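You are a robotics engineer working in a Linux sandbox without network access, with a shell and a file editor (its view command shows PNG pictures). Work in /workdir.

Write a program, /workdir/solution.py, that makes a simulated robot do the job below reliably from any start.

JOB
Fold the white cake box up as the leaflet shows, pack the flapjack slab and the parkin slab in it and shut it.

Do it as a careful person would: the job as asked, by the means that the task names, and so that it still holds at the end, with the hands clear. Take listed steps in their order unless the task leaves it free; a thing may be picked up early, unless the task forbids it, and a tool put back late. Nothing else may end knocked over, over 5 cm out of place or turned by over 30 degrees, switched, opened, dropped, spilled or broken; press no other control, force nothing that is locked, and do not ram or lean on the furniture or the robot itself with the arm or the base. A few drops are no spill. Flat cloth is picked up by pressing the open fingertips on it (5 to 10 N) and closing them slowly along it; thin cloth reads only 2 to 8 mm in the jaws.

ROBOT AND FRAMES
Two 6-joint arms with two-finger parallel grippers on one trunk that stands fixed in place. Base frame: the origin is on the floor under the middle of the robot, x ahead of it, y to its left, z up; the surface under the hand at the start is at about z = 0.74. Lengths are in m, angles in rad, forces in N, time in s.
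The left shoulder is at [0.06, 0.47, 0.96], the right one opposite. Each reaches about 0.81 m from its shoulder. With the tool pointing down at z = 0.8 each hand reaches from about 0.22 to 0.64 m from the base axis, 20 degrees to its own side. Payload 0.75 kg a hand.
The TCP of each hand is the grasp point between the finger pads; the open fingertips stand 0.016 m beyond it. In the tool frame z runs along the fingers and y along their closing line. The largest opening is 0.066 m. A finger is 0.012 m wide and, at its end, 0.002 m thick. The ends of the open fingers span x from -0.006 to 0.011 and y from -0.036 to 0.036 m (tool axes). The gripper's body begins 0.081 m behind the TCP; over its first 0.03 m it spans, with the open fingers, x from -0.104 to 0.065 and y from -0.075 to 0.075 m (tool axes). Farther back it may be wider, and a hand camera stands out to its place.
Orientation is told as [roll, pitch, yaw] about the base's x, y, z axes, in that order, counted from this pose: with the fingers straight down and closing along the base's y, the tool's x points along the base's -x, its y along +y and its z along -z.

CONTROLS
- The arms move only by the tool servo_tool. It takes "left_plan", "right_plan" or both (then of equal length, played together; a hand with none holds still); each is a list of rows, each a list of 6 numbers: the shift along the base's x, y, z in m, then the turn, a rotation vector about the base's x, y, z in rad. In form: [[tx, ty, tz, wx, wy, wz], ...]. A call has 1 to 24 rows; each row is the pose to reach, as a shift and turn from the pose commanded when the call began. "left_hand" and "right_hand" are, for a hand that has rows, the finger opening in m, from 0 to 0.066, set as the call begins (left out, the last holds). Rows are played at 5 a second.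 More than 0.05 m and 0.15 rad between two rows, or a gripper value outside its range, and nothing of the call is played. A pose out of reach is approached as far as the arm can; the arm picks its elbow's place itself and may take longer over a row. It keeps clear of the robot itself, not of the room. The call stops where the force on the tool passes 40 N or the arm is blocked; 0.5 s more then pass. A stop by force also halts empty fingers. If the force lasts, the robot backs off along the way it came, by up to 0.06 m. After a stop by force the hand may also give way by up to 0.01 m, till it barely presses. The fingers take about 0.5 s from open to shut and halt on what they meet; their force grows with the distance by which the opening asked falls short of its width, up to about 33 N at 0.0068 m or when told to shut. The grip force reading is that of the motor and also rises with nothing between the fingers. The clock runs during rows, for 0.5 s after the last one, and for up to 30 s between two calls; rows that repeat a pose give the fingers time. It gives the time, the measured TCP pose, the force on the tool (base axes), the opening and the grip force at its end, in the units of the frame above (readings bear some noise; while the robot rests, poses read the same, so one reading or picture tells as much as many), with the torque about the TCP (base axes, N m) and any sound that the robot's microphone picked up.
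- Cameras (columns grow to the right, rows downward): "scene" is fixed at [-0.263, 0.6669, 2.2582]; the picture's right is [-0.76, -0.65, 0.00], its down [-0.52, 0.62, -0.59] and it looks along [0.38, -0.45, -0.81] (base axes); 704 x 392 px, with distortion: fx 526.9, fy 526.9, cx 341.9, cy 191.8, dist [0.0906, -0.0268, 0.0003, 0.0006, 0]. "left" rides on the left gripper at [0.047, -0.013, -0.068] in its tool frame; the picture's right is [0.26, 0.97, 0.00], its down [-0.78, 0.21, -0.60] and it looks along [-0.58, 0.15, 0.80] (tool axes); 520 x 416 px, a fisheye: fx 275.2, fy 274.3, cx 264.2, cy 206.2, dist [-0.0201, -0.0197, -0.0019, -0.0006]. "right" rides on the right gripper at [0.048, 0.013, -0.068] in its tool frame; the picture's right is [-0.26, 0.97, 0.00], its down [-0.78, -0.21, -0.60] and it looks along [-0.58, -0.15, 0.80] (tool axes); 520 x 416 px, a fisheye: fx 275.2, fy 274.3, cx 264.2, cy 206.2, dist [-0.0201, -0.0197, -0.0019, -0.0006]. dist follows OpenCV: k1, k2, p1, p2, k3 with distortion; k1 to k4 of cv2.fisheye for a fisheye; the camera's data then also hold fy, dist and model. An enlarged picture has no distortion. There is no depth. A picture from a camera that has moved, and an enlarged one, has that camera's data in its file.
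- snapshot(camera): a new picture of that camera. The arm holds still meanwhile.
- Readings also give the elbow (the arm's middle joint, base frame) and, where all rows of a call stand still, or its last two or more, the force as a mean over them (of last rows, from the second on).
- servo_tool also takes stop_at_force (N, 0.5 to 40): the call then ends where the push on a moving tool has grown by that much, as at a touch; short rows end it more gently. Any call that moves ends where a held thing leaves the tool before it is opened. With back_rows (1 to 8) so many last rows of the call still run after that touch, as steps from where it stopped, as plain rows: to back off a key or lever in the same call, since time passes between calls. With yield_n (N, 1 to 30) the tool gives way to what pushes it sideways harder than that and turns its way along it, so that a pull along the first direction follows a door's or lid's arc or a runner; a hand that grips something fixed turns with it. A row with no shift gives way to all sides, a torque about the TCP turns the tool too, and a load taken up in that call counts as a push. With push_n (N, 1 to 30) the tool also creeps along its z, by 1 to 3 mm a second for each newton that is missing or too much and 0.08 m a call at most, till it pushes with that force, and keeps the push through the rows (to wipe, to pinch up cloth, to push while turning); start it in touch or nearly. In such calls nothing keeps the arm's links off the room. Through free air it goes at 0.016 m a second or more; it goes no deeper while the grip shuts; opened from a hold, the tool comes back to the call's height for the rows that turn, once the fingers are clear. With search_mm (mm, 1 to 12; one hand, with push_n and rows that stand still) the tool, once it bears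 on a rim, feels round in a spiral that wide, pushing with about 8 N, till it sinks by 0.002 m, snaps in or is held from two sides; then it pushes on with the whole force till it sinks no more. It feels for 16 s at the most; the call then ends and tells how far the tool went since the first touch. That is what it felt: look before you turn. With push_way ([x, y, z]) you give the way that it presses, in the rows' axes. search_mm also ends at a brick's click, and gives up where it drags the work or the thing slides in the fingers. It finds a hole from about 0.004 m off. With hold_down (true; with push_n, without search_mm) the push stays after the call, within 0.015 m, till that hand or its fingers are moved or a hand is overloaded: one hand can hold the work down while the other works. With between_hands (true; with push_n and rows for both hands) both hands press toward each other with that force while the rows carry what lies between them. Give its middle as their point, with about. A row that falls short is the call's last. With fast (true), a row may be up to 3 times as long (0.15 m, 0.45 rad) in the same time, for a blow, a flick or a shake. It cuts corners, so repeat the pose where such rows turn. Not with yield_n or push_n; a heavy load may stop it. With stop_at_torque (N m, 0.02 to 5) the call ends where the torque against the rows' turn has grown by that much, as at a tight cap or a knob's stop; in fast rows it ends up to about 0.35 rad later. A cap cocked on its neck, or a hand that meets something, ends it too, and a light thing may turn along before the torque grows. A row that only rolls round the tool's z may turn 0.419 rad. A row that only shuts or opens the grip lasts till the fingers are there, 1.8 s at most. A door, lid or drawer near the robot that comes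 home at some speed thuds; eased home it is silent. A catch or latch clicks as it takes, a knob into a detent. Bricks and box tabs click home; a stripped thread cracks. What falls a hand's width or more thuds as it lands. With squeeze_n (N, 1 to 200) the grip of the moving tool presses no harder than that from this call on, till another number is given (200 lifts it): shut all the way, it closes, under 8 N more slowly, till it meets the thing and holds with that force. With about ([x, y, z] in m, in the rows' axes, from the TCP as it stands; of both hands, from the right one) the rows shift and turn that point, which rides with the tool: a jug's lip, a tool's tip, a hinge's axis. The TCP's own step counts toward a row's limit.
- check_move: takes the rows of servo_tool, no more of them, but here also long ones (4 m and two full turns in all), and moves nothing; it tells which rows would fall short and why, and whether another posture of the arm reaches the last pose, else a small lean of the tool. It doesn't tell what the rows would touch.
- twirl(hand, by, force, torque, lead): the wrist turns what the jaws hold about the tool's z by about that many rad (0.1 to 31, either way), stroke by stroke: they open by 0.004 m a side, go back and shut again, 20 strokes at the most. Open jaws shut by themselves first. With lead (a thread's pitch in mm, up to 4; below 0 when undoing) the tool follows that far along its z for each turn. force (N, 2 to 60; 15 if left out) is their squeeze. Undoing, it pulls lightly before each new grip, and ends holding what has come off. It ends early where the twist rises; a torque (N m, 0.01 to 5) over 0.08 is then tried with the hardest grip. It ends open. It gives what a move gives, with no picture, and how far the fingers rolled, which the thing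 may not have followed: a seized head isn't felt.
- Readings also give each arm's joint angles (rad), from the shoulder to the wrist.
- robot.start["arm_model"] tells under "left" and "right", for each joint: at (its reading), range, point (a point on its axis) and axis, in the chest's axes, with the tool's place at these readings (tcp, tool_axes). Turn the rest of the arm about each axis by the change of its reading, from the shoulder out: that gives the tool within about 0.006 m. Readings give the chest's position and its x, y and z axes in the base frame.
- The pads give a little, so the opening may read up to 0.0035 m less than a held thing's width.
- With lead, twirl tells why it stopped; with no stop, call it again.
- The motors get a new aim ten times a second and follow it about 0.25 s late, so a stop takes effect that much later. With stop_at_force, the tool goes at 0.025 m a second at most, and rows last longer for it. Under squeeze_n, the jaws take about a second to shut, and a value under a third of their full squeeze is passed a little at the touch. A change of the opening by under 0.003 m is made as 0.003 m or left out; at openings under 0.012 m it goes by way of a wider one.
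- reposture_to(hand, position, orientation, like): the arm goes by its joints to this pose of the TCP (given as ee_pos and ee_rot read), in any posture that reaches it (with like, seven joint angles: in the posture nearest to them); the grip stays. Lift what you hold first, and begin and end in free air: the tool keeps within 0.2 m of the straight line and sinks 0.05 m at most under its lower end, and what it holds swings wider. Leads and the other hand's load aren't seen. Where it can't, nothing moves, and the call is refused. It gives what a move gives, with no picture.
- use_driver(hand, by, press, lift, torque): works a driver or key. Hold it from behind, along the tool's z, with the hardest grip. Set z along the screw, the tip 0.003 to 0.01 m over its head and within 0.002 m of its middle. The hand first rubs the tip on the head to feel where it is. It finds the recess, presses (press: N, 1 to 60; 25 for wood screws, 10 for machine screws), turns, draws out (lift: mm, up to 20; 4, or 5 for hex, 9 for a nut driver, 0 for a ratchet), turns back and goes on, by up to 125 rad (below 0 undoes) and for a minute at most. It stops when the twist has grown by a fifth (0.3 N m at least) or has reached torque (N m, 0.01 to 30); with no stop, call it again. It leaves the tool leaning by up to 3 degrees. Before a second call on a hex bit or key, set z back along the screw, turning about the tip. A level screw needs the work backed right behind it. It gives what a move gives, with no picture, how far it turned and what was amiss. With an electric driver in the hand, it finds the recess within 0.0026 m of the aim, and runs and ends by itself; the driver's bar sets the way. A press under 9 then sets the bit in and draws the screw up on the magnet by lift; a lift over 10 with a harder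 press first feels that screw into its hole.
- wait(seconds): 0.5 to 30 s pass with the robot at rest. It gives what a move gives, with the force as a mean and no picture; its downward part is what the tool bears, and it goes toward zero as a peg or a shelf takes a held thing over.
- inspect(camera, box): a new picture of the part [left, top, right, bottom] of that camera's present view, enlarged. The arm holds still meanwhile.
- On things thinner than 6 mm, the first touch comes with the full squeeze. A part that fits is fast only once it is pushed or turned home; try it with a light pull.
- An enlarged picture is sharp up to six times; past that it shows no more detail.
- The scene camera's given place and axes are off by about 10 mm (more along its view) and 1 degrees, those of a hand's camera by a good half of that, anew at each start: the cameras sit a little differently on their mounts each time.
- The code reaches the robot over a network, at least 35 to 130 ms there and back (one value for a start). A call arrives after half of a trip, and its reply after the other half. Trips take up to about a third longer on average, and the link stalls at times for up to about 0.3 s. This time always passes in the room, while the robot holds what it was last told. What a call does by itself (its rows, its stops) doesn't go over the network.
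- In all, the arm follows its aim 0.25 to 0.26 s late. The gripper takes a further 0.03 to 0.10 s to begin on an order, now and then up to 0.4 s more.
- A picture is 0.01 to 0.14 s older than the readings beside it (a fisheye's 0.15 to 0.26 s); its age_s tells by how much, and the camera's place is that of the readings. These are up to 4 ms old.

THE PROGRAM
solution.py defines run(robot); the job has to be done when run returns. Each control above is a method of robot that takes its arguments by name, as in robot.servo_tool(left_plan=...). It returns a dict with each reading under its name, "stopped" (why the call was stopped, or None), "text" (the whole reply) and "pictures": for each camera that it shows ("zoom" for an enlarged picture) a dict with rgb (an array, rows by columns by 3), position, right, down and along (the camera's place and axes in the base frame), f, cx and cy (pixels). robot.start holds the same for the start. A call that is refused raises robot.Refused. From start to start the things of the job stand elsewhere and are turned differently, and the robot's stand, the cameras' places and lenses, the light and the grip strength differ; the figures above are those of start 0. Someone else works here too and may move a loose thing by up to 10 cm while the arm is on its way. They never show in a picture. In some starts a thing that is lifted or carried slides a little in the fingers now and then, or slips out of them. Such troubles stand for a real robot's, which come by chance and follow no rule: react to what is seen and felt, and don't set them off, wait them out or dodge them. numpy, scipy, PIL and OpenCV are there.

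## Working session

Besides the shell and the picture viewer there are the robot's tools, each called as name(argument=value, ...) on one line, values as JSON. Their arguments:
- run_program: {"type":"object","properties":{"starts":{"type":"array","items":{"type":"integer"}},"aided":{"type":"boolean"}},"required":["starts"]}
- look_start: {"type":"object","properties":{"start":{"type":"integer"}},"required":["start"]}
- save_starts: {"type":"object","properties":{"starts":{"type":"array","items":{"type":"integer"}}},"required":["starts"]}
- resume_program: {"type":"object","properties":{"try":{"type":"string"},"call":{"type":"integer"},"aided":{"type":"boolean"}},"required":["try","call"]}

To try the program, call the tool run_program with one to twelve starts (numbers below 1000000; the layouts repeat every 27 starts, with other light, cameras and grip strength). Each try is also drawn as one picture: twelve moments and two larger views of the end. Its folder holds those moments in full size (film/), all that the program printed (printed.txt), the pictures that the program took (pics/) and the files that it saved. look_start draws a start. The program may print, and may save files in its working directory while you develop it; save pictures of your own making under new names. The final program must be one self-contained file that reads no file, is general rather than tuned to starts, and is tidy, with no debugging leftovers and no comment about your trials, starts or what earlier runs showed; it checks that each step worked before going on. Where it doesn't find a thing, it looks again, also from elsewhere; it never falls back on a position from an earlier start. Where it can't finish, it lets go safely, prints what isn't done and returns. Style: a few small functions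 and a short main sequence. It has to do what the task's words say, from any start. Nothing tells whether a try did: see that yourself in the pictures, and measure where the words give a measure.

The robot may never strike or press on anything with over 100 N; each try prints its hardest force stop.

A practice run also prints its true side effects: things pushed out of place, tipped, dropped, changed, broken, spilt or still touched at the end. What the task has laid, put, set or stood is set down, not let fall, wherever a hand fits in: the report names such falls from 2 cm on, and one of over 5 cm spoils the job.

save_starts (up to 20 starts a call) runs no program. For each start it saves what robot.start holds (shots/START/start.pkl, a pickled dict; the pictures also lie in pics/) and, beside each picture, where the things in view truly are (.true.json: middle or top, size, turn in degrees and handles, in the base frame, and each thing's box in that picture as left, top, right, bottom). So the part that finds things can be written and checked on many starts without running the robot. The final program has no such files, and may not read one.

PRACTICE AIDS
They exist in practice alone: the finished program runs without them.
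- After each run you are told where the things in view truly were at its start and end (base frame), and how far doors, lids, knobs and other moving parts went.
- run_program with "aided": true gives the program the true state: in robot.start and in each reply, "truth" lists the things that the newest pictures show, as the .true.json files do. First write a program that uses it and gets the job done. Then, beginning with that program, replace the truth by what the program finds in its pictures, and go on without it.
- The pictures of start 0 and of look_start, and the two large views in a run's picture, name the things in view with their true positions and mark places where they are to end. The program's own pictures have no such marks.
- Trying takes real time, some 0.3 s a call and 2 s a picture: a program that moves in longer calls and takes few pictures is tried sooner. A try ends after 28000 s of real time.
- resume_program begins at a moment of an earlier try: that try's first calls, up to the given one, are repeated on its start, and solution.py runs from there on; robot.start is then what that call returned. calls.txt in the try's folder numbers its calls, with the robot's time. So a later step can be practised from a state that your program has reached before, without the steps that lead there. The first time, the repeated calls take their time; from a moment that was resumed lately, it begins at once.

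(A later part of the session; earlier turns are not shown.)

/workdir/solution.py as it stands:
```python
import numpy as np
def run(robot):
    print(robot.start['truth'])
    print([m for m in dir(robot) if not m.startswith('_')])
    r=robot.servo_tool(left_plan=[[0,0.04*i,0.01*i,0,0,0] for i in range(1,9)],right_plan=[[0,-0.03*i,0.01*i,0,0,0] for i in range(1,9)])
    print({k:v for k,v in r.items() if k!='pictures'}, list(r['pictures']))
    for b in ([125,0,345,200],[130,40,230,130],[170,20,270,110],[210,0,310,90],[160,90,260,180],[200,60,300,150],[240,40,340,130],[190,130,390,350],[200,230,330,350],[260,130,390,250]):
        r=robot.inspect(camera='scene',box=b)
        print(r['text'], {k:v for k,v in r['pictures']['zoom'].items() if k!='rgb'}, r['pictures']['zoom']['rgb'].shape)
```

```bash
cd /workdir; ls runs/003_start7 runs/003_start7/pics; head -c 6000 runs/003_start7/printed.txt | tail -c 3000; cat runs/003_start7/calls.txt; python3 -c "
import json,glob
for s in range(27):
    t=json.load(open(f'shots/{s}/pics/000_scene.true.json'))['things']
    c=json.load(open(f'shots/{s}/pics/000_scene.json'))
    print(s,[(x['name'][:6],x.get('centre',x.get('top')),x.get('size'),x.get('yaw')) for x in t if 'moves' not in x and 'inside' not in x['name']], c['position'],c['f'])
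"
```

```text
runs/003_start7:
calls.txt
film
film.png
pics
printed.txt
solution.py

runs/003_start7/pics:
000_left.json
000_left.png
000_right.json
000_right.png
000_scene.json
000_scene.png
002_zoom.json
002_zoom.png
003_zoom.json
003_zoom.png
004_zoom.json
004_zoom.png
005_zoom.json
005_zoom.png
006_zoom.json
006_zoom.png
007_zoom.json
007_zoom.png
008_zoom.json
008_zoom.png
009_zoom.json
009_zoom.png
010_zoom.json
010_zoom.png
011_zoom.json
011_zoom.png
: [90.0, 0.0]}]
['Refused', 'start']
{'stopped': None, 'text': "time: 2.2\nleft_ee_pos: [0.4576, 0.6624, 1.0794]\nleft_ee_rot: [-0.011, 0.021, 0.001]\nleft_ft_force: [-6.3, -1.6, -3.3]\nleft_moment: [-0.02, -0.05, 0.09]\nleft_opening: 0.066\nleft_gripper_force: 0.1\nleft_joint angles: [-0.45, 0.321, 0.0, 1.072, 0.0, 1.773, -0.449]\nleft_elbow: [0.1961, 0.5361, 1.2261]\nright_ee_pos: [0.2861, -0.2776, 1.1361]\nright_ee_rot: [-0.007, 0.011, 0.003]\nright_ft_force: [2.8, 3.6, 2.3]\nright_moment: [0.03, -0.04, -0.07]\nright_opening: 0.066\nright_gripper_force: 0.0\nright_joint angles: [0.703, -0.171, 0.0, 1.506, 0.003, 1.819, 0.7]\nright_elbow: [0.0659, -0.465, 1.2661]\nleft joints allow a turn about the tool's z of: [2.443, -3.491]\nright joints allow a turn about the tool's z of: [2.269, -3.665]\nchest position: [-0.0001, -0.0001, 0.9599]\nchest axes: [[1.0, 0.0, 0.0], [0.0, 1.0, 0.0], [0.0, 0.0, 1.0]]", 'time': 2.2, 'left_ee_pos': [0.4576, 0.6624, 1.0794], 'left_ee_rot': [-0.011, 0.021, 0.001], 'left_ft_force': [-6.3, -1.6, -3.3], 'left_moment': [-0.02, -0.05, 0.09], 'left_opening': 0.066, 'left_gripper_force': 0.1, 'left_joint angles': [-0.45, 0.321, 0.0, 1.072, 0.0, 1.773, -0.449], 'left_elbow': [0.1961, 0.5361, 1.2261], 'right_ee_pos': [0.2861, -0.2776, 1.1361], 'right_ee_rot': [-0.007, 0.011, 0.003], 'right_ft_force':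 [2.8, 3.6, 2.3], 'right_moment': [0.03, -0.04, -0.07], 'right_opening': 0.066, 'right_gripper_force': 0.0, 'right_joint angles': [0.703, -0.171, 0.0, 1.506, 0.003, 1.819, 0.7], 'right_elbow': [0.0659, -0.465, 1.2661], "left joints allow a turn about the tool's z of": [2.443, -3.491], "right joints allow a turn about the tool's z of": [2.269, -3.665], 'chest position': [-0.0001, -0.0001, 0.9599], 'chest axes': [[1.0, 0.0, 0.0], [0.0, 1.0, 0.0], [0.0, 0.0, 1.0]], 'truth': [{'name': 'white cake box', 'centre': [0.326, 0.155, 0.741], 'size': [0.163, 0.153, 0.003], 'yaw': -158.0, 'tilt': 0, 'foot_top_z': [0.74, 0.743]}, {'name': 'flapjack slab', 'centre': [0.391, -0.247, 0.75], 'size': [0.11, 0.05, 0.02], 'yaw': -146.0, 'tilt': 0, 'foot_top_z': [0.74, 0.76]}, {'name': 'white cake box inside', 'top': [0.327, 0.153, 0.743], 'size': [0.136, 0.116], 'yaw': -158.0}, {'name': 'parkin slab', 'centre': [0.587, 0.352, 0.75], 'size': [0.11, 0.05, 0.02], 'yaw': -70.0, 'tilt': 0, 'foot_top_z': [0.74, 0.76]}]} []
1.98 times; it has an f, cx and cy of its own {'position': array([-0.0635,  0.369 ,  1.6117]), 'right': array([-0.6596, -0.7516,  0.    ]), 'down': array([-0.6189,  0.5431, -0.5675]), 'along': array([ 0.4265, -0.3743, -0.8234]), 'f': 897.1, 'cx': 559.7, 'cy': 374.1, 'age_s': 0.017} (390, 704, 3)
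4.39 times; it has an f, cx and cy of its own {'position': array([-0.0635,  0.369 ,  1.6117]), 'right': array([-0.6596, -0.7516,  0.    ]), 'down': array([-0.6189,  0.5431, -0.5675]), 'along': array([ 0.4265, -0.3743, -0.8234]), 'f': 1987.4, 'cx': 1050.2, 'cy': 656.5, 'age_s': 0.047} (390, 704, 3)
4.40 times; it has an f, cx and cy of its own {'po1 2.2 s servo_tool
2 2.3 s inspect
3 2.4 s inspect
4 2.6 s inspect
5 2.7 s inspect
6 2.9 s inspect
7 3.0 s inspect
8 3.1 s inspect
9 3.2 s inspect
10 3.4 s inspect
11 3.5 s inspect
0 [('white ', [0.319, -0.126, 0.741], [0.163, 0.153, 0.003], -31.0), ('flapja', [0.408, -0.459, 0.75], [0.11, 0.05, 0.02], -51.0), ('parkin', [0.585, 0.229, 0.75], [0.11, 0.05, 0.02], 87.0)] [-0.263, 0.6669, 2.2582] 526.9
1 [('white ', [0.4, 0.031, 0.741], [0.163, 0.153, 0.003], 39.0), ('flapja', [0.385, -0.275, 0.75], [0.11, 0.05, 0.02], -132.0), ('parkin', [0.304, 0.388, 0.75], [0.11, 0.05, 0.02], 114.0)] [-0.0313, 0.1185, 1.7139] 398.1
2 [('white ', [0.392, 0.07, 0.741], [0.163, 0.153, 0.003], -165.0), ('flapja', [0.275, -0.322, 0.75], [0.11, 0.05, 0.02], -161.0), ('parkin', [0.467, 0.364, 0.75], [0.11, 0.05, 0.02], -141.0)] [-0.1958, 0.9721, 1.5176] 526.9
3 [('white ', [0.423, -0.049, 0.741], [0.163, 0.153, 0.003], 0.0), ('flapja', [0.517, -0.402, 0.75], [0.11, 0.05, 0.02], 89.0), ('parkin', [0.362, 0.371, 0.75], [0.11, 0.05, 0.02], 60.0)] [0.0557, 0.4408, 1.6636] 343.0
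4 [('white ', [0.396, -0.109, 0.741], [0.163, 0.153, 0.003], -5.0), ('flapja', [0.517, -0.426, 0.75], [0.11, 0.05, 0.02], -117.0), ('parkin', [0.305, 0.37, 0.75], [0.11, 0.05, 0.02], -129.0)] [0.0657, 1.4271, 1.8138] 526.9
5 [('white ', [0.473, -0.015, 0.741], [0.163, 0.153, 0.003], -8.0), ('flapja', [0.458, -0.288, 0.75], [0.11, 0.05, 0.02], -129.0), ('parkin', [0.383, 0.352, 0.75], [0.11, 0.05, 0.02], 42.0)] [0.4086, -0.4975, 1.6194] 362.1
6 [('white ', [0.384, -0.069, 0.741], [0.163, 0.153, 0.003], 0.0), ('flapja', [0.555, -0.346, 0.75], [0.11, 0.05, 0.02], 44.0), ('parkin', [0.569, 0.322, 0.75], [0.11, 0.05, 0.02], 42.0)] [0.4777, 0.7073, 1.4645] 384.6
7 [('white ', [0.326, 0.155, 0.741], [0.163, 0.153, 0.003], -158.0), ('flapja', [0.391, -0.247, 0.75], [0.11, 0.05, 0.02], -146.0), ('parkin', [0.587, 0.352, 0.75], [0.11, 0.05, 0.02], -70.0)] [-0.0635, 0.369, 1.6117] 453.2
8 [('white ', [0.478, -0.098, 0.741], [0.163, 0.153, 0.003], 23.0), ('flapja', [0.482, -0.334, 0.75], [0.11, 0.05, 0.02], 161.0), ('parkin', [0.546, 0.363, 0.75], [0.11, 0.05, 0.02], 58.0)] [-0.0024, 0.9598, 1.5393] 526.9
9 [('white ', [0.45, -0.102, 0.741], [0.163, 0.153, 0.003], 23.0), ('flapja', [0.342, -0.338, 0.75], [0.11, 0.05, 0.02], 3.0), ('parkin', [0.54, 0.326, 0.75], [0.11, 0.05, 0.02], -47.0)] [0.0501, 0.7023, 1.3663] 526.9
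10 [('white ', [0.354, -0.033, 0.741], [0.163, 0.153, 0.003], -32.0), ('flapja', [0.295, -0.283, 0.75], [0.11, 0.05, 0.02], -45.0), ('parkin', [0.297, 0.386, 0.75], [0.11, 0.05, 0.02], -76.0)] [-0.1859, 0.6249, 1.9086] 526.9
11 [('white ', [0.336, 0.004, 0.741], [0.163, 0.153, 0.003], 1.0), ('flapja', [0.413, -0.319, 0.75], [0.11, 0.05, 0.02], -60.0), ('parkin', [0.545, 0.309, 0.75], [0.11, 0.05, 0.02], 88.0)] [0.1716, 0.6852, 1.4207] 409.8
12 [('white ', [0.405, -0.085, 0.741], [0.163, 0.153, 0.003], 42.0), ('flapja', [0.329, -0.375, 0.75], [0.11, 0.05, 0.02], -51.0), ('parkin', [0.498, 0.231, 0.75], [0.11, 0.05, 0.02], -92.0)] [0.1523, 0.0909, 1.7258] 489.7
13 [('white ', [0.496, -0.027, 0.741], [0.163, 0.153, 0.003], 5.0), ('flapja', [0.422, -0.357, 0.75], [0.11, 0.05, 0.02], -164.0), ('parkin', [0.362, 0.371, 0.75], [0.11, 0.05, 0.02], 34.0)] [-0.4066, 1.1875, 1.77] 526.9
14 [('white ', [0.431, 0.036, 0.741], [0.163, 0.153, 0.003], 108.0), ('flapja', [0.528, -0.381, 0.75], [0.11, 0.05, 0.02], 112.0), ('parkin', [0.44, 0.287, 0.75], [0.11, 0.05, 0.02], -109.0)] [-0.5772, 0.9161, 1.858] 526.9
15 [('white ', [0.435, -0.028, 0.741], [0.163, 0.153, 0.003], 126.0), ('flapja', [0.34, -0.464, 0.75], [0.11, 0.05, 0.02], 83.0), ('parkin', [0.453, 0.281, 0.75], [0.11, 0.05, 0.02], 63.0)] [0.2321, -0.6492, 1.6378] 340.9
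16 [('white ', [0.4, -0.034, 0.741], [0.163, 0.153, 0.003], -164.0), ('flapja', [0.337, -0.443, 0.75], [0.11, 0.05, 0.02], -12.0), ('parkin', [0.362, 0.338, 0.75], [0.11, 0.05, 0.02], 63.0)] [-0.3235, 0.348, 1.456] 526.9
17 [('white ', [0.289, -0.017, 0.741], [0.163, 0.153, 0.003], -8.0), ('flapja', [0.438, -0.259, 0.75], [0.11, 0.05, 0.02], -165.0), ('parkin', [0.489, 0.399, 0.75], [0.11, 0.05, 0.02], 82.0)] [0.1181, -0.0326, 1.7706] 380.3
18 [('white ', [0.441, -0.113, 0.741], [0.163, 0.153, 0.003], 65.0), ('flapja', [0.5, -0.369, 0.75], [0.11, 0.05, 0.02], -59.0), ('parkin', [0.355, 0.343, 0.75], [0.11, 0.05, 0.02], -2.0)] [-0.0236, 0.3099, 1.6242] 369.3
19 [('white ', [0.347, 0.102, 0.741], [0.163, 0.153, 0.003], 23.0), ('flapja', [0.358, -0.249, 0.75], [0.11, 0.05, 0.02], -88.0), ('parkin', [0.522, 0.364, 0.75], [0.11, 0.05, 0.02], 152.0)] [-0.3625, 0.8738, 2.1291] 526.9
20 [('white ', [0.47, -0.097, 0.741], [0.163, 0.153, 0.003], 19.0), ('flapja', [0.564, -0.347, 0.75], [0.11, 0.05, 0.02], -44.0), ('parkin', [0.467, 0.346, 0.75], [0.11, 0.05, 0.02], -61.0)] [-0.4586, 0.8276, 1.9561] 526.9
21 [('white ', [0.382, 0.065, 0.741], [0.163, 0.153, 0.003], 130.0), ('flapja', [0.51, -0.345, 0.75], [0.11, 0.05, 0.02], 52.0), ('parkin', [0.407, 0.456, 0.75], [0.11, 0.05, 0.02], 51.0)] [0.3502, 0.7695, 1.5736] 343.1
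22 [('white ', [0.392, -0.032, 0.741], [0.163, 0.153, 0.003], 16.0), ('flapja', [0.414, -0.342, 0.75], [0.11, 0.05, 0.02], 114.0), ('parkin', [0.504, 0.331, 0.75], [0.11, 0.05, 0.02], -102.0)] [0.2383, 0.5944, 1.5121] 414.8
23 [('white ', [0.316, -0.016, 0.741], [0.163, 0.153, 0.003], -27.0), ('flapja', [0.494, -0.253, 0.75], [0.11, 0.05, 0.02], 76.0), ('parkin', [0.251, 0.413, 0.75], [0.11, 0.05, 0.02], -105.0)] [-0.0067, -0.4486, 1.6276] 526.9
24 [('white ', [0.426, 0.035, 0.741], [0.163, 0.153, 0.003], 5.0), ('flapja', [0.443, -0.399, 0.75], [0.11, 0.05, 0.02], 51.0), ('parkin', [0.551, 0.352, 0.75], [0.11, 0.05, 0.02], 132.0)] [0.2706, 0.5231, 1.6219] 340.8
25 [('white ', [0.317, 0.057, 0.741], [0.163, 0.153, 0.003], -160.0), ('flapja', [0.496, -0.326, 0.75], [0.11, 0.05, 0.02], 169.0), ('parkin', [0.431, 0.324, 0.75], [0.11, 0.05, 0.02], 2.0)] [-0.2822, 0.4791, 1.3776] 526.9
26 [('white ', [0.353, 0.007, 0.741], [0.163, 0.153, 0.003], 170.0), ('flapja', [0.55, -0.246, 0.75], [0.11, 0.05, 0.02], -137.0), ('parkin', [0.32, 0.476, 0.75], [0.11, 0.05, 0.02], 157.0)] [-0.736, 1.3913, 2.2799] 526.9
```

View /workdir/runs/003_start7/pics/002_zoom.png

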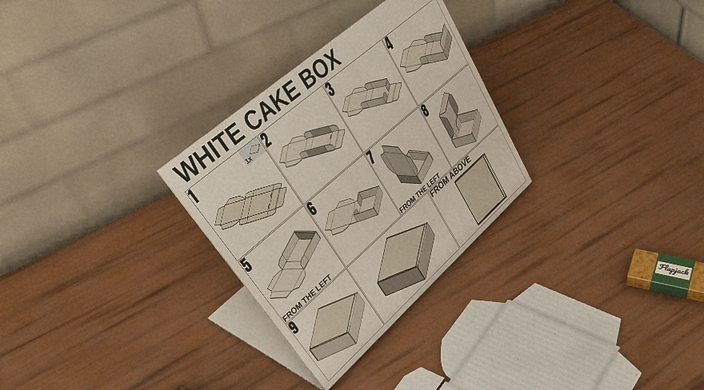

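```bash
cd /workdir; cat > /tmp/leaf.py <<'E'
import cv2,numpy as np,json
d='runs/003_start7/pics/'
# stitch zooms on common pinhole at f=2000
F=2700
W=np.zeros((1500,1500,3),np.float32);N=np.zeros((1500,1500,1),np.float32)
for i in range(2,9):
    im=cv2.imread(d+f'{i:03d}_zoom.png').astype(np.float32);c=json.load(open(d+f'{i:03d}_zoom.json'))
    s=F/c['f']
    M=np.array([[s,0,1350-s*c['cx']],[0,s,1200-s*c['cy']]])
    w=cv2.warpAffine(im,M,(1500,1500),flags=cv2.INTER_CUBIC);m=cv2.warpAffine(np.ones(im.shape[:2],np.float32),M,(1500,1500))[...,None]
    m=(m>0.999)*(0.001 if i==2 else 1)
    W+=w*m;N+=m
W=W/np.maximum(N,1e-6)
cv2.imwrite('/tmp/leaf.png',W)
E
python3 /tmp/leaf.py
```

```text
[ WARN:0@0.762] global loadsave.cpp:1063 imwrite_ Unsupported depth image for selected encoder is fallbacked to CV_8U.
```

View /tmp/leaf.png

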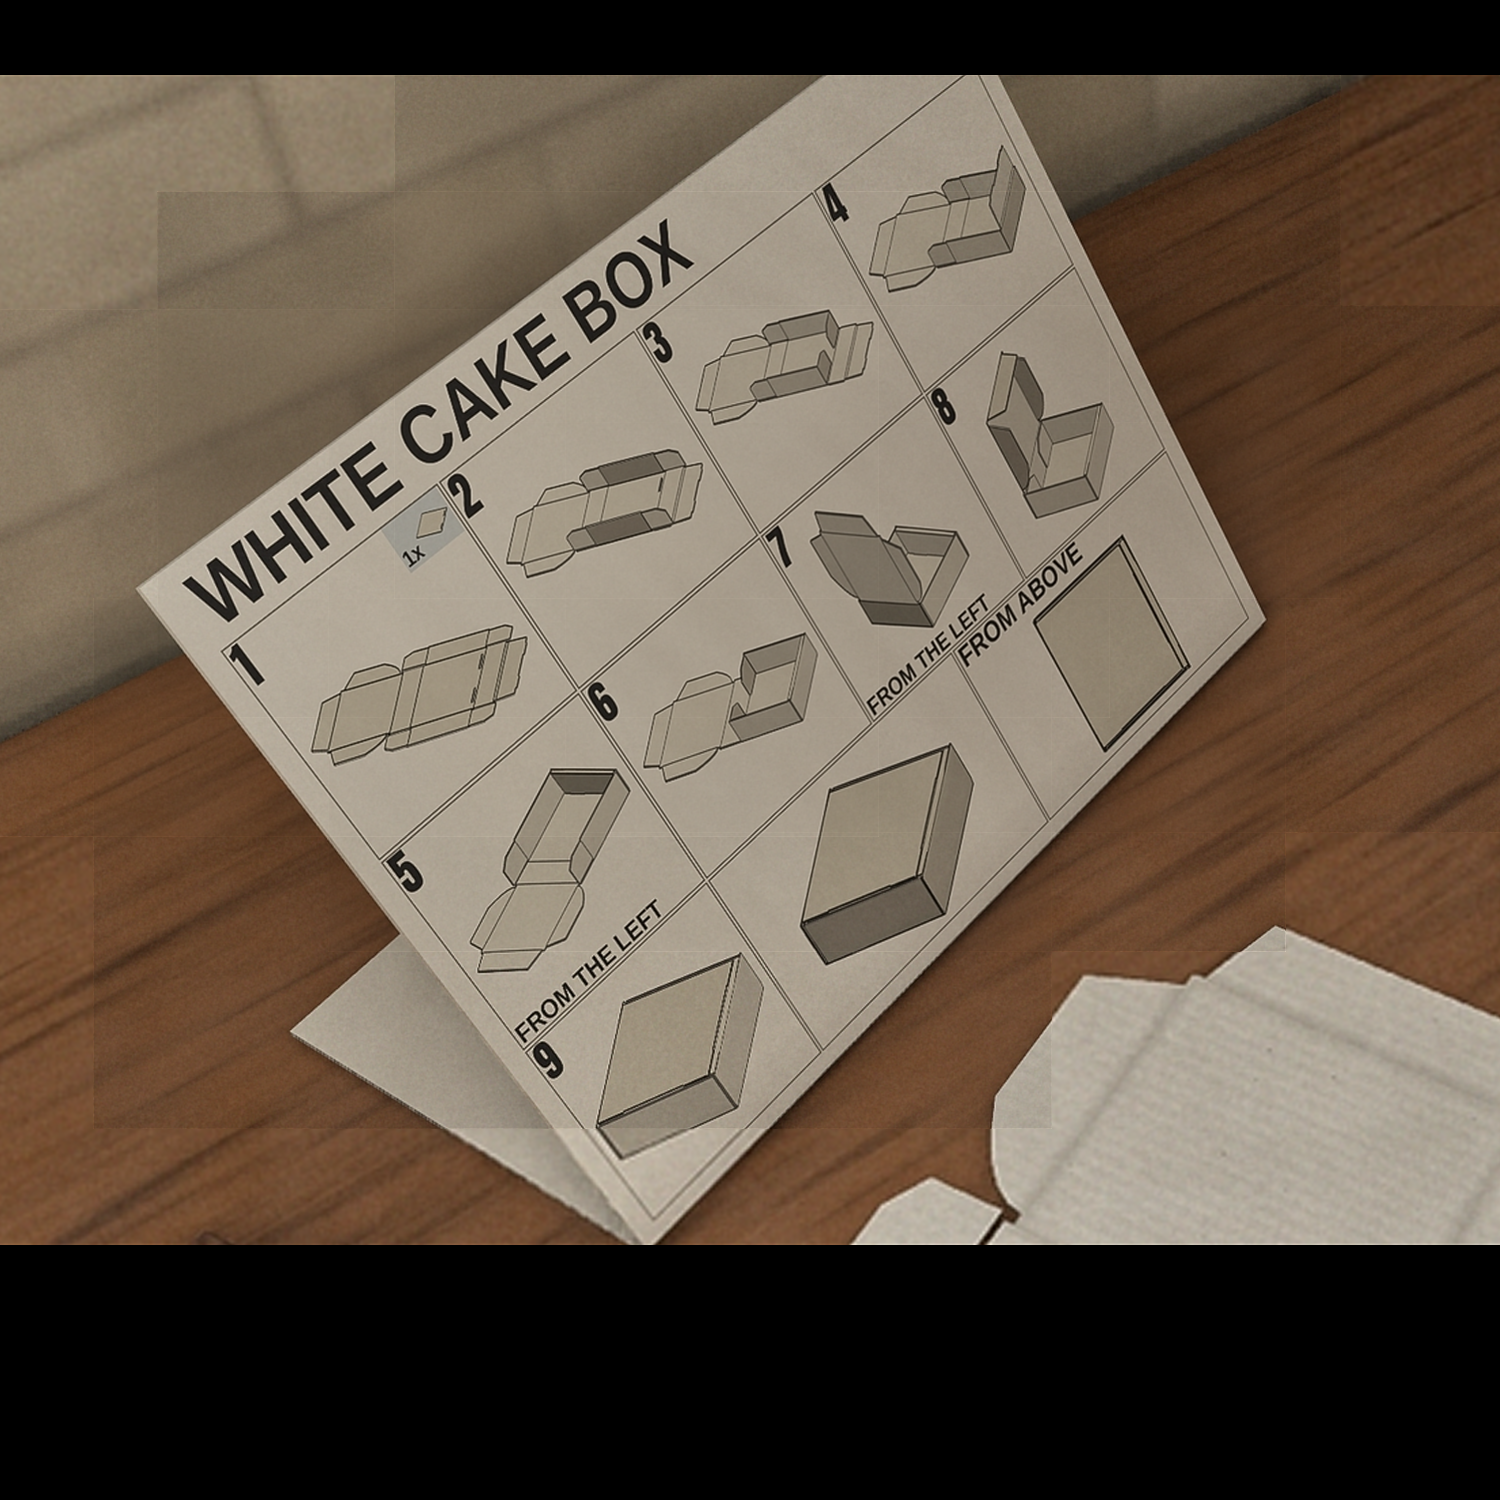

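```bash
cd /workdir; cat > /tmp/blank.py <<'E'
import cv2,numpy as np,json
d='runs/003_start7/pics/'
c0=np.array([0.326,0.155,0.743]);a=np.radians(-158)
ex=np.array([np.cos(a),np.sin(a),0]);ey=np.array([-np.sin(a),np.cos(a),0])
S=3000
v,u=np.meshgrid(np.arange(-0.22,0.35,1/S),np.arange(-0.16,0.16,1/S))
P=c0+u[...,None]*ex+v[...,None]*ey
W=0;N=0
for i in [2,9,10,11]:
    im=cv2.imread(d+f'{i:03d}_zoom.png').astype(np.float32);c=json.load(open(d+f'{i:03d}_zoom.json'))
    Q=(P-c['position'])@np.array([c['right'],c['down'],c['along']]).T
    x=(Q[...,0]/Q[...,2]*c['f']+c['cx']).astype(np.float32);y=(Q[...,1]/Q[...,2]*c['f']+c['cy']).astype(np.float32)
    w=cv2.remap(im,x,y,cv2.INTER_CUBIC);m=cv2.remap(np.ones(im.shape[:2],np.float32),x,y,cv2.INTER_LINEAR)[...,None]
    m=(m>0.999)*(0.001 if i in(2,9) else 1)
    W=W+w*m;N=N+m
cv2.imwrite('/tmp/blank.png',np.clip(W/np.maximum(N,1e-6),0,255).astype(np.uint8))
E
python3 /tmp/blank.py; python3 -c "
import json,numpy as np,collections
D=collections.defaultdict(list)
for s in range(27):
    t=json.load(open(f'shots/{s}/pics/000_scene.true.json'))['things']
    b=t[0];c=np.array(b['centre'])
    P={x['name'][15:]:x for x in t if 'moves' in x}
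    v=np.array(P['lid']['centre'])-c if 'lid' in P else None
    if v is None: continue
    v[2]=0;ey=v/np.linalg.norm(v);ex=np.array([ey[1],-ey[0],0]);R=np.array([ex,ey,[0,0,1]])
    for k,x in P.items():
        D[k].append(np.r_[R@(np.array(x['centre'])-c),R@(np.array(x['pivot'])-c),R@(np.array(x.get('handles',[c])[0])-c),R@x['axis']/1000])
np.set_printoptions(precision=1,suppress=True,linewidth=200)
for k,v in D.items(): print(k.ljust(18),len(v),np.mean(v,0)*1000,np.std(v,0).max()*1000)
"
```

```text
left lid wing      26 [ -95.3  199.5    0.   -76.9  196.5    0.  -109.1  210.4    0.    -0.     1.     0. ] 0.4583510426252836
lid                27 [  0.  196.3   0.   -0.1 124.6   0.    0.    0.    0.    1.    0.    0. ] 0.39469116664450815
left back ear      26 [-105.4  100.3    0.  -106.2   73.4    0.   -95.8  120.7    0.     1.     0.     0. ] 0.4355327797113544
back wall          27 [ -0.  100.9   0.    0.   76.7   0.    0.    0.    0.    1.    0.    0. ] 0.5011148629717439
lid flap           23 [  0.  287.2   0.   -0.  267.7   0.   -0.1 299.7   0.    1.    0.    0. ] 0.5120341935186349
right front ear    15 [ 105.4 -102.3    0.   106.1  -73.     0.   101.2 -125.     0.    -1.     0.     0. ] 0.7504225508306103
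right lid wing     24 [ 95.3 199.3   0.   77.  196.4   0.  109.  210.4   0.    0.   -1.    0. ] 0.5290107631368128
front wall         26 [  -0.  -100.8    0.     0.1  -76.5    0.     0.     0.     0.    -1.    -0.     0. ] 0.6835078882407077
left side          23 [-105.7   -0.     0.   -81.4    0.1    0.     0.     0.     0.    -0.     1.     0. ] 0.5337155838424761
wall top           26 [   0.  -128.1    0.     0.1 -124.4    0.     0.     0.     0.    -1.    -0.     0. ] 0.670874238088294
right side         18 [105.6   0.1   0.   81.6   0.2   0.    0.    0.    0.   -0.   -1.    0. ] 0.5303813188124358
inner wall         20 [   0.2 -155.1    0.     0.3 -131.2    0.     0.3 -170.6    0.    -1.    -0.     0. ] 0.7246490911545055
right back ear     21 [105.4 100.3   0.  106.2  73.3   0.  101.3 120.8   0.    1.   -0.    0. ] 0.5142946975147394
left front ear     22 [-105.6 -102.4    0.  -106.2  -73.1    0.   -95.7 -125.1    0.    -1.    -0.     0. ] 0.6486321439402091
```

View /tmp/blank.png

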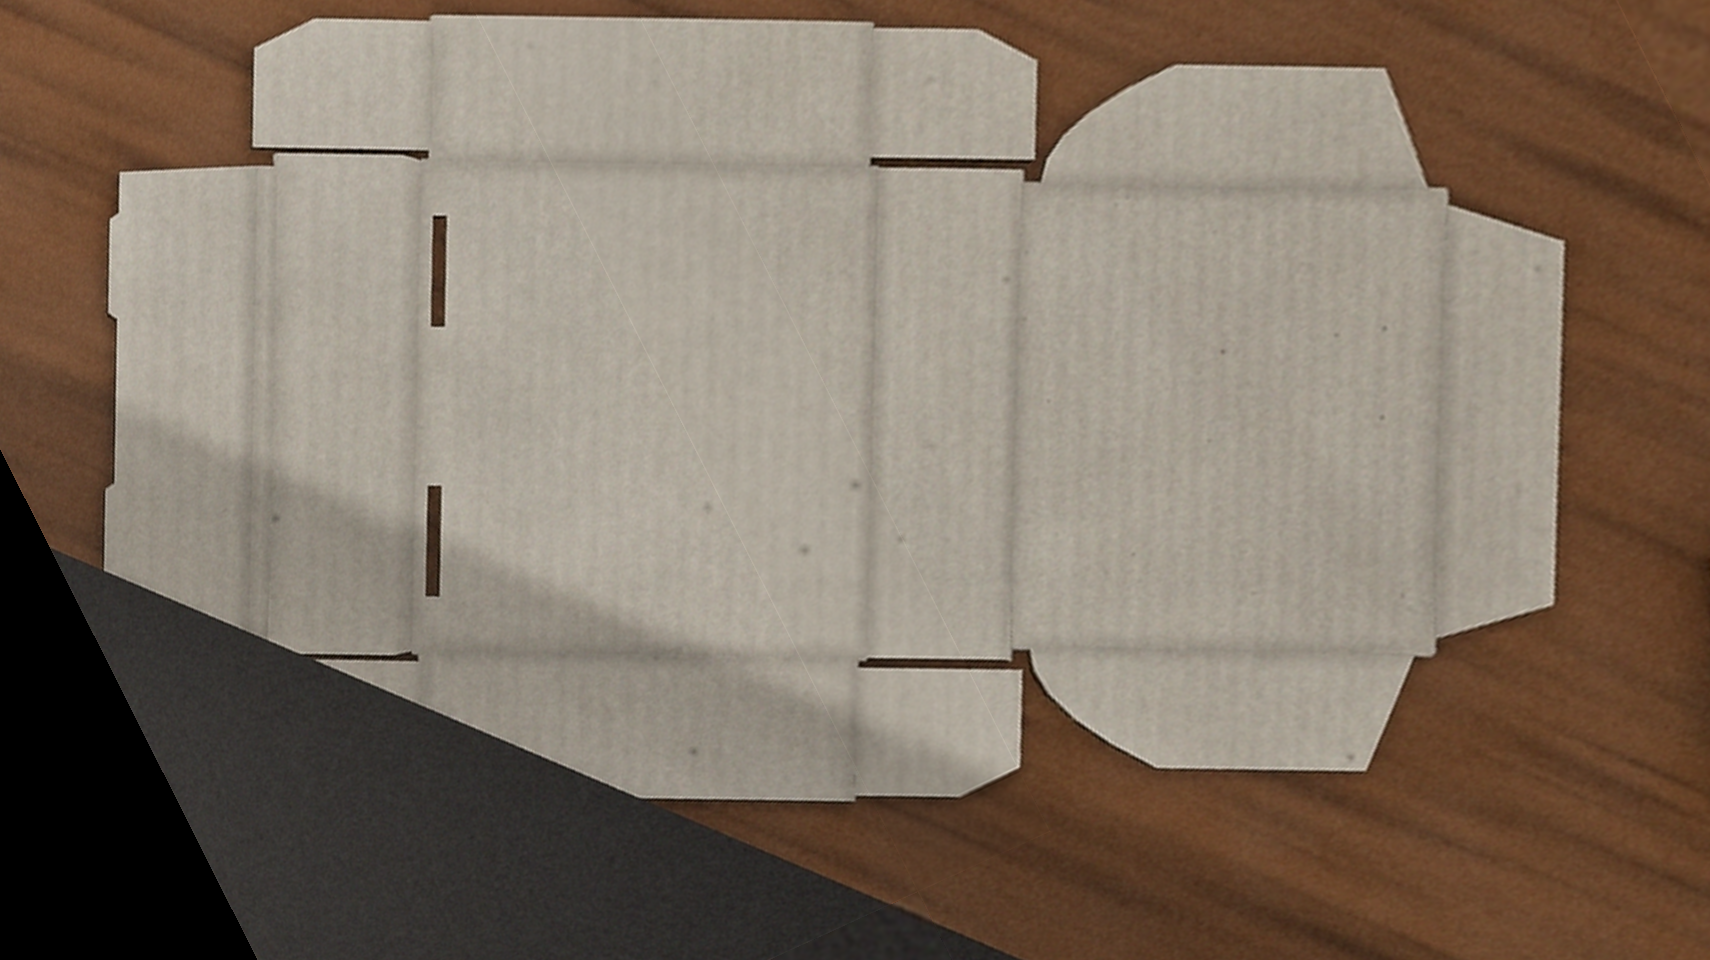

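View /workdir/runs/003_start7/film.png

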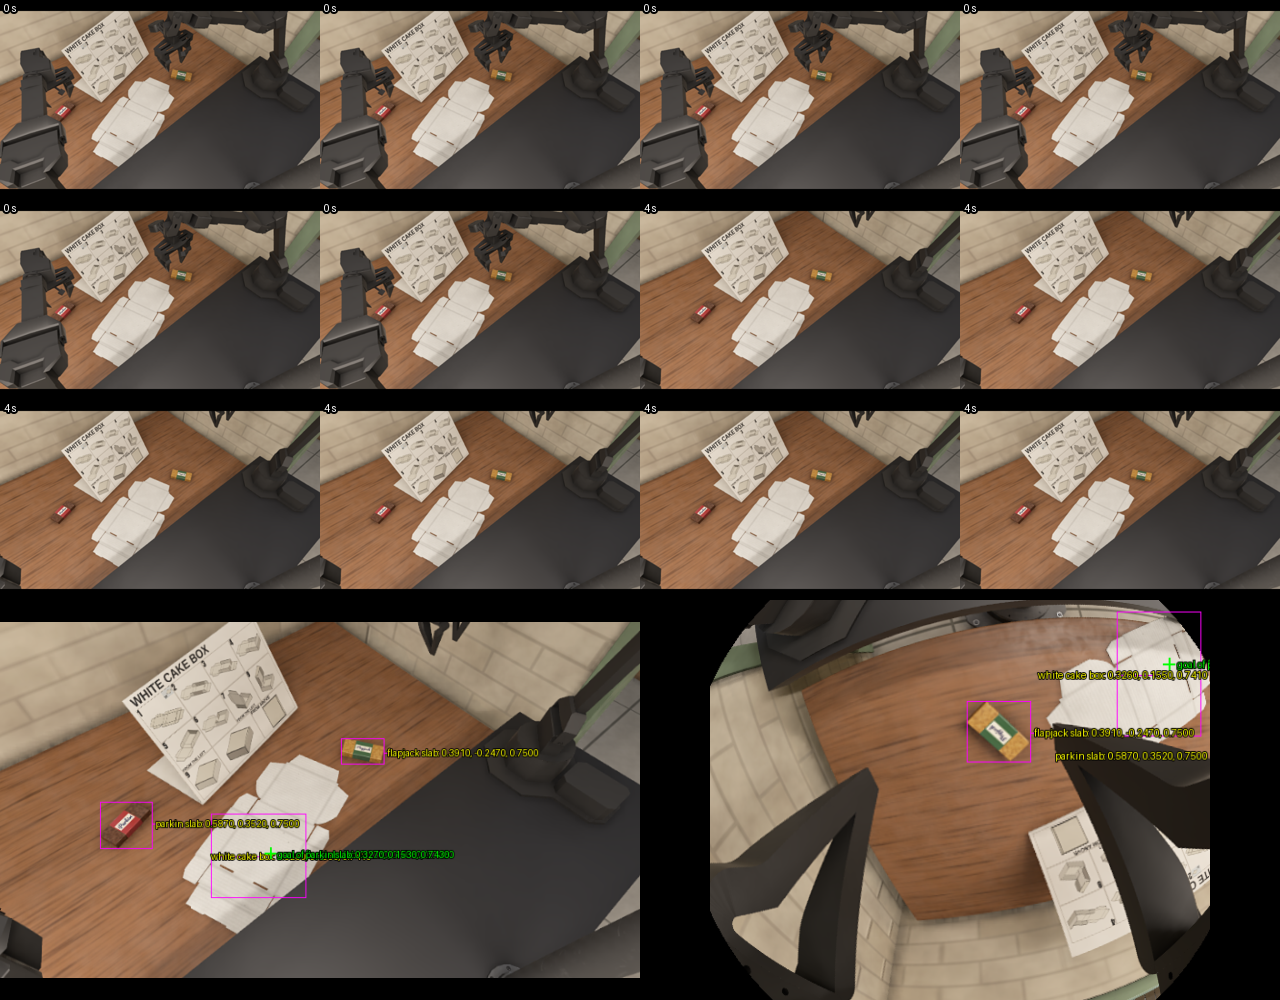

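```bash
cd /workdir; ls runs/003_start7/film; python3 -c "
from PIL import Image
ims=[Image.open(f'/workdir/shots/{s}/pics/000_scene.png') for s in [14,15,17,18,19,21,23,24,25]]
W=Image.new('RGB',(704*3,392*3))
for i,m in enumerate(ims): W.paste(m,((i%3)*704,(i//3)*392))
W.save('/tmp/m.png')
import glob
print([Image.open(f).size for f in glob.glob('runs/003_start7/film/*')])
"; python3 -c "import mujoco"; python3 -c "
import pkgutil; print(sorted(m.name for m in pkgutil.iter_modules() if 'site-packages' in str(m.module_finder)))"; which gcc g++ cc
```

```text
00_0s.png
01_0s.png
02_0s.png
03_0s.png
04_0s.png
05_0s.png
06_4s.png
07_4s.png
08_4s.png
09_4s.png
10_4s.png
11_4s.png
[(640, 400), (640, 400), (640, 400), (640, 400), (640, 400), (640, 400), (640, 400), (640, 400), (640, 400), (640, 400), (640, 400), (640, 400)]
['OpenGL', 'PIL', 'absl', 'etils', 'fsspec', 'glfw', 'importlib_resources', 'mujoco', 'numpy', 'scipy', 'typing_extensions', 'zipp']which: no gcc in (/usr/local/sbin:/usr/local/bin:/usr/sbin:/usr/bin:/sbin:/bin)
which: no g++ in (/usr/local/sbin:/usr/local/bin:/usr/sbin:/usr/bin:/sbin:/bin)
which: no cc in (/usr/local/sbin:/usr/local/bin:/usr/sbin:/usr/bin:/sbin:/bin)
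```

View /tmp/m.png

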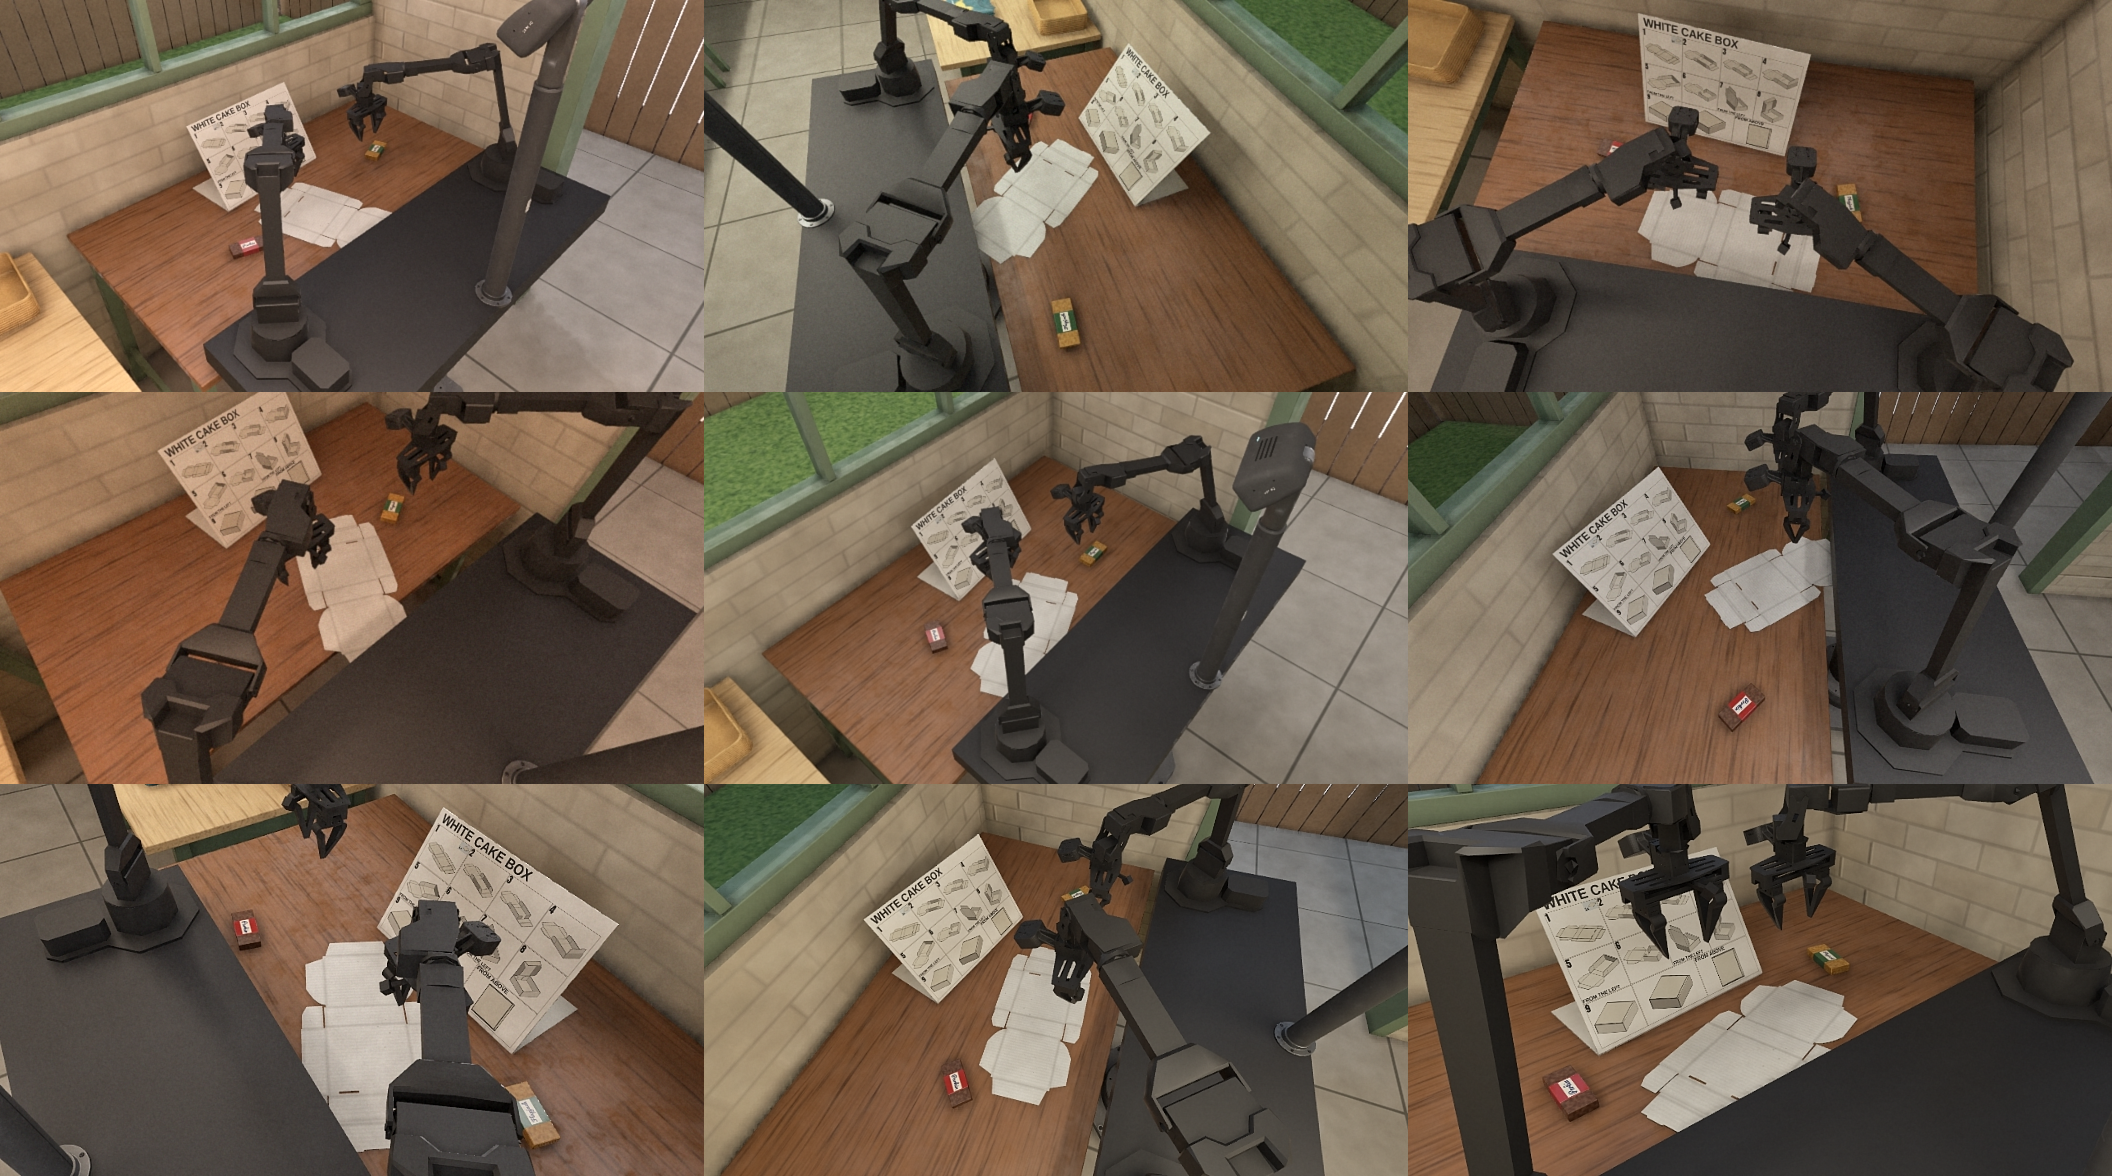

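```bash
mkdir -p /workdir/dev; cd /workdir/dev; cat > base.py <<'E'
import numpy as np, cv2, pickle
from scipy.spatial.transform import Rotation as Rot
np.set_printoptions(precision=4,suppress=True,linewidth=200)
DOWN=np.diag([-1.,1.,-1.])
def rv(v): return Rot.from_rotvec(v).as_matrix()
def logr(R): return Rot.from_matrix(R).as_rotvec()
def read_pose(r,h): return np.array(r[h+'_ee_pos']), Rot.from_euler('xyz',r[h+'_ee_rot']).as_matrix()@DOWN
def orient(az,tilt,roll=0):
    """fingers lean by tilt (deg) toward azimuth az; roll 0: fisheye underneath, closing line level"""
    a,t,r=np.radians([az,tilt,roll])
    return rv([0,0,a])@rv([0,-t,0])@DOWN@rv([0,0,r])
def project(c,P):
    Q=(np.asarray(P)-c['position'])@np.array([c['right'],c['down'],c['along']]).T
    fy=c.get('fy',c['f']); m=c.get('model')
    if m=='fisheye':
        r=np.hypot(Q[...,0],Q[...,1]);th=np.arctan2(r,Q[...,2]);k=c['dist'];t2=th*th
        s=th*(1+t2*(k[0]+t2*(k[1]+t2*(k[2]+t2*k[3]))))/np.maximum(r,1e-9)
        x,y=Q[...,0]*s,Q[...,1]*s
    else:
        x,y=Q[...,0]/Q[...,2],Q[...,1]/Q[...,2]
        if m=='radial':
            k1,k2,p1,p2,k3=c['dist'];r2=x*x+y*y;s=1+r2*(k1+r2*(k2+r2*k3))
            x,y=x*s+2*p1*x*y+p2*(r2+2*x*x),y*s+p1*(r2+2*y*y)+2*p2*x*y
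    return np.stack([x*c['f']+c['cx'],y*fy+c['cy']],-1)
class Bot:
    def __init__(s,robot):
        s.robot=robot;s.r=robot.start;s.log=[('start',{},s.strip(s.r))]
        s.cmd={h:read_pose(s.r,h) for h in('left','right')}
    def strip(s,r): return {k:(v if k!='pictures' else {n:{a:b for a,b in p.items() if a!='rgb'} for n,p in v.items()}) for k,v in r.items()}
    def call(s,name,**k):
        r=getattr(s.robot,name)(**k);s.log.append((name,k,s.strip(r),dict(s.cmd)))
        if 'left_ee_pos' in r: s.r=r
        return r
    def save(s): pickle.dump(s.log,open('log.pkl','wb'))
    def path(s,paths,step=0.04,turn=0.12,hold=0,**k):
        """paths: hand -> list of (p,R); same number of waypoints"""
        n=len(next(iter(paths.values())));rows={h:[] for h in paths};cur=dict(s.cmd)
        for i in range(n):
            m=max(max(np.linalg.norm(paths[h][i][0]-cur[h][0])/step,np.linalg.norm(logr(paths[h][i][1]@cur[h][1].T))/turn) for h in paths)
            m=max(1,int(np.ceil(m)))
            for h in paths:
                p,R=paths[h][i];p0,R0=cur[h];w=logr(R@R0.T)
                rows[h]+=[(p0+(p-p0)*j/m,rv(w*j/m)@R0) for j in range(1,m+1)];cur[h]=(np.array(p,float),R)
        for h in rows: rows[h]+=[rows[h][-1]]*hold
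        N=len(next(iter(rows.values())))
        for a in range(0,N,24):
            kk=dict(k)
            for h in rows:
                p0,R0=s.cmd[h];kk[h+'_plan']=[np.r_[p-p0,logr(R@R0.T)].tolist() for p,R in rows[h][a:a+24]]
                s.cmd[h]=rows[h][a:a+24][-1]
            r=s.call('servo_tool',**kk)
            extra=[l for l in r['text'].split('\n') if not l.startswith(('time','left_','right_','chest','left joints','right joints'))]
            if extra or r['stopped']: print('   NOTE',len(s.log)-1,r['stopped'],extra)
            if r['stopped']:
                for h in rows: s.cmd[h]=read_pose(r,h)
                break
        return r
    def go(s,h,p,R=None,grip=None,**k):
        if grip is not None: k[h+'_hand']=grip
        return s.path({h:[(np.array(p,float),s.cmd[h][1] if R is None else R)]},**k)
    def show(s,h,tag=''):
        p,R=read_pose(s.r,h)
        print(len(s.log)-1,tag,h,'p',p*1000,'err',np.round((p-s.cmd[h][0])*1000,1),'rot',np.round(np.degrees(logr(R@s.cmd[h][1].T)),1),'F',s.r[h+'_ft_force'],'open',s.r[h+'_opening'])
    def snap(s,c): return s.call('snapshot',camera=c)
    def zoom(s,P,w,c='scene'):
        u,v=project(s.robot.start['pictures'][c] if 'scene' in s.robot.start['pictures'] else s.scene,P);h=w*392/704
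        u=np.clip(u,w/2,704-w/2);v=np.clip(v,h/2,392-h/2)
        return s.call('inspect',camera=c,box=[int(u-w/2),int(v-h/2),int(u+w/2),int(v+h/2)])
def angles(r):
    return {t['name'][15:]:t['now'] for t in r.get('truth',[]) if 'now' in t}
E
cat > e1.py <<'E'
def run(robot):
    b=Bot(robot)
    b.go('left',[0.3,0.55,1.0],orient(0,0))
    b.show('left')
    P=np.array([0.40,-0.05,0.93])
    c=robot.start['pictures']['scene'];v=P-np.array(c['position']);v/=np.linalg.norm(v)
    # tool z across the view
    z=np.cross(v,[0,0,1.]);z/=np.linalg.norm(z)
    print(v,z)
    for k,(az,tilt,roll,g) in enumerate([(58,30,0,0.066),(58,30,90,0.066),(58,30,90,0.0),(58,30,0,0.0),(0,60,0,0.0),(0,60,90,0.0),(0,60,90,0.066)]):
        b.go('right',P,orient(az,tilt,roll),grip=g,hold=3);b.show('right')
        r=b.zoom(P-0.06*b.cmd['right'][1][:,2],230)
        r=b.snap('right')
        print(angles(r), list(r))
    b.save()
E
cat > mk.sh <<'E'
#!/bin/bash
cd /workdir/dev; cat "$@" > ../solution.py
E
chmod +x mk.sh; ./mk.sh base.py e1.py
cat > mont.py <<'E'
import sys,glob,cv2,numpy as np,os
def mont(fs,cols,out='/tmp/m.png',scale=1):
    ims=[cv2.imread(f) for f in fs]
    h=max(i.shape[0] for i in ims);w=max(i.shape[1] for i in ims)
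    W=np.zeros((h*((len(ims)+cols-1)//cols),w*cols,3),np.uint8)
    for k,(i,f) in enumerate(zip(ims,fs)):
        i=i.copy();cv2.putText(i,os.path.basename(f)[:-4],(5,18),0,0.6,(0,255,255),2)
        W[k//cols*h:k//cols*h+i.shape[0],k%cols*w:k%cols*w+i.shape[1]]=i
    if scale!=1: W=cv2.resize(W,None,fx=scale,fy=scale,interpolation=cv2.INTER_AREA)
    cv2.imwrite(out,W)
if __name__=='__main__':
    run=sorted(glob.glob('/workdir/runs/*'),key=os.path.getmtime)[-1] if sys.argv[1]=='last' else glob.glob('/workdir/runs/'+sys.argv[1]+'*')[0]
    fs=[f for f in sorted(glob.glob(run+'/pics/'+sys.argv[2]+'.png')) if not os.path.basename(f).startswith('000')]
    if len(sys.argv)>5: fs=eval('fs['+sys.argv[5]+']')
    print(run,len(fs));mont(fs,int(sys.argv[3]),scale=float(sys.argv[4]) if len(sys.argv)>4 else 1)
E
```

```text
(no output)
```

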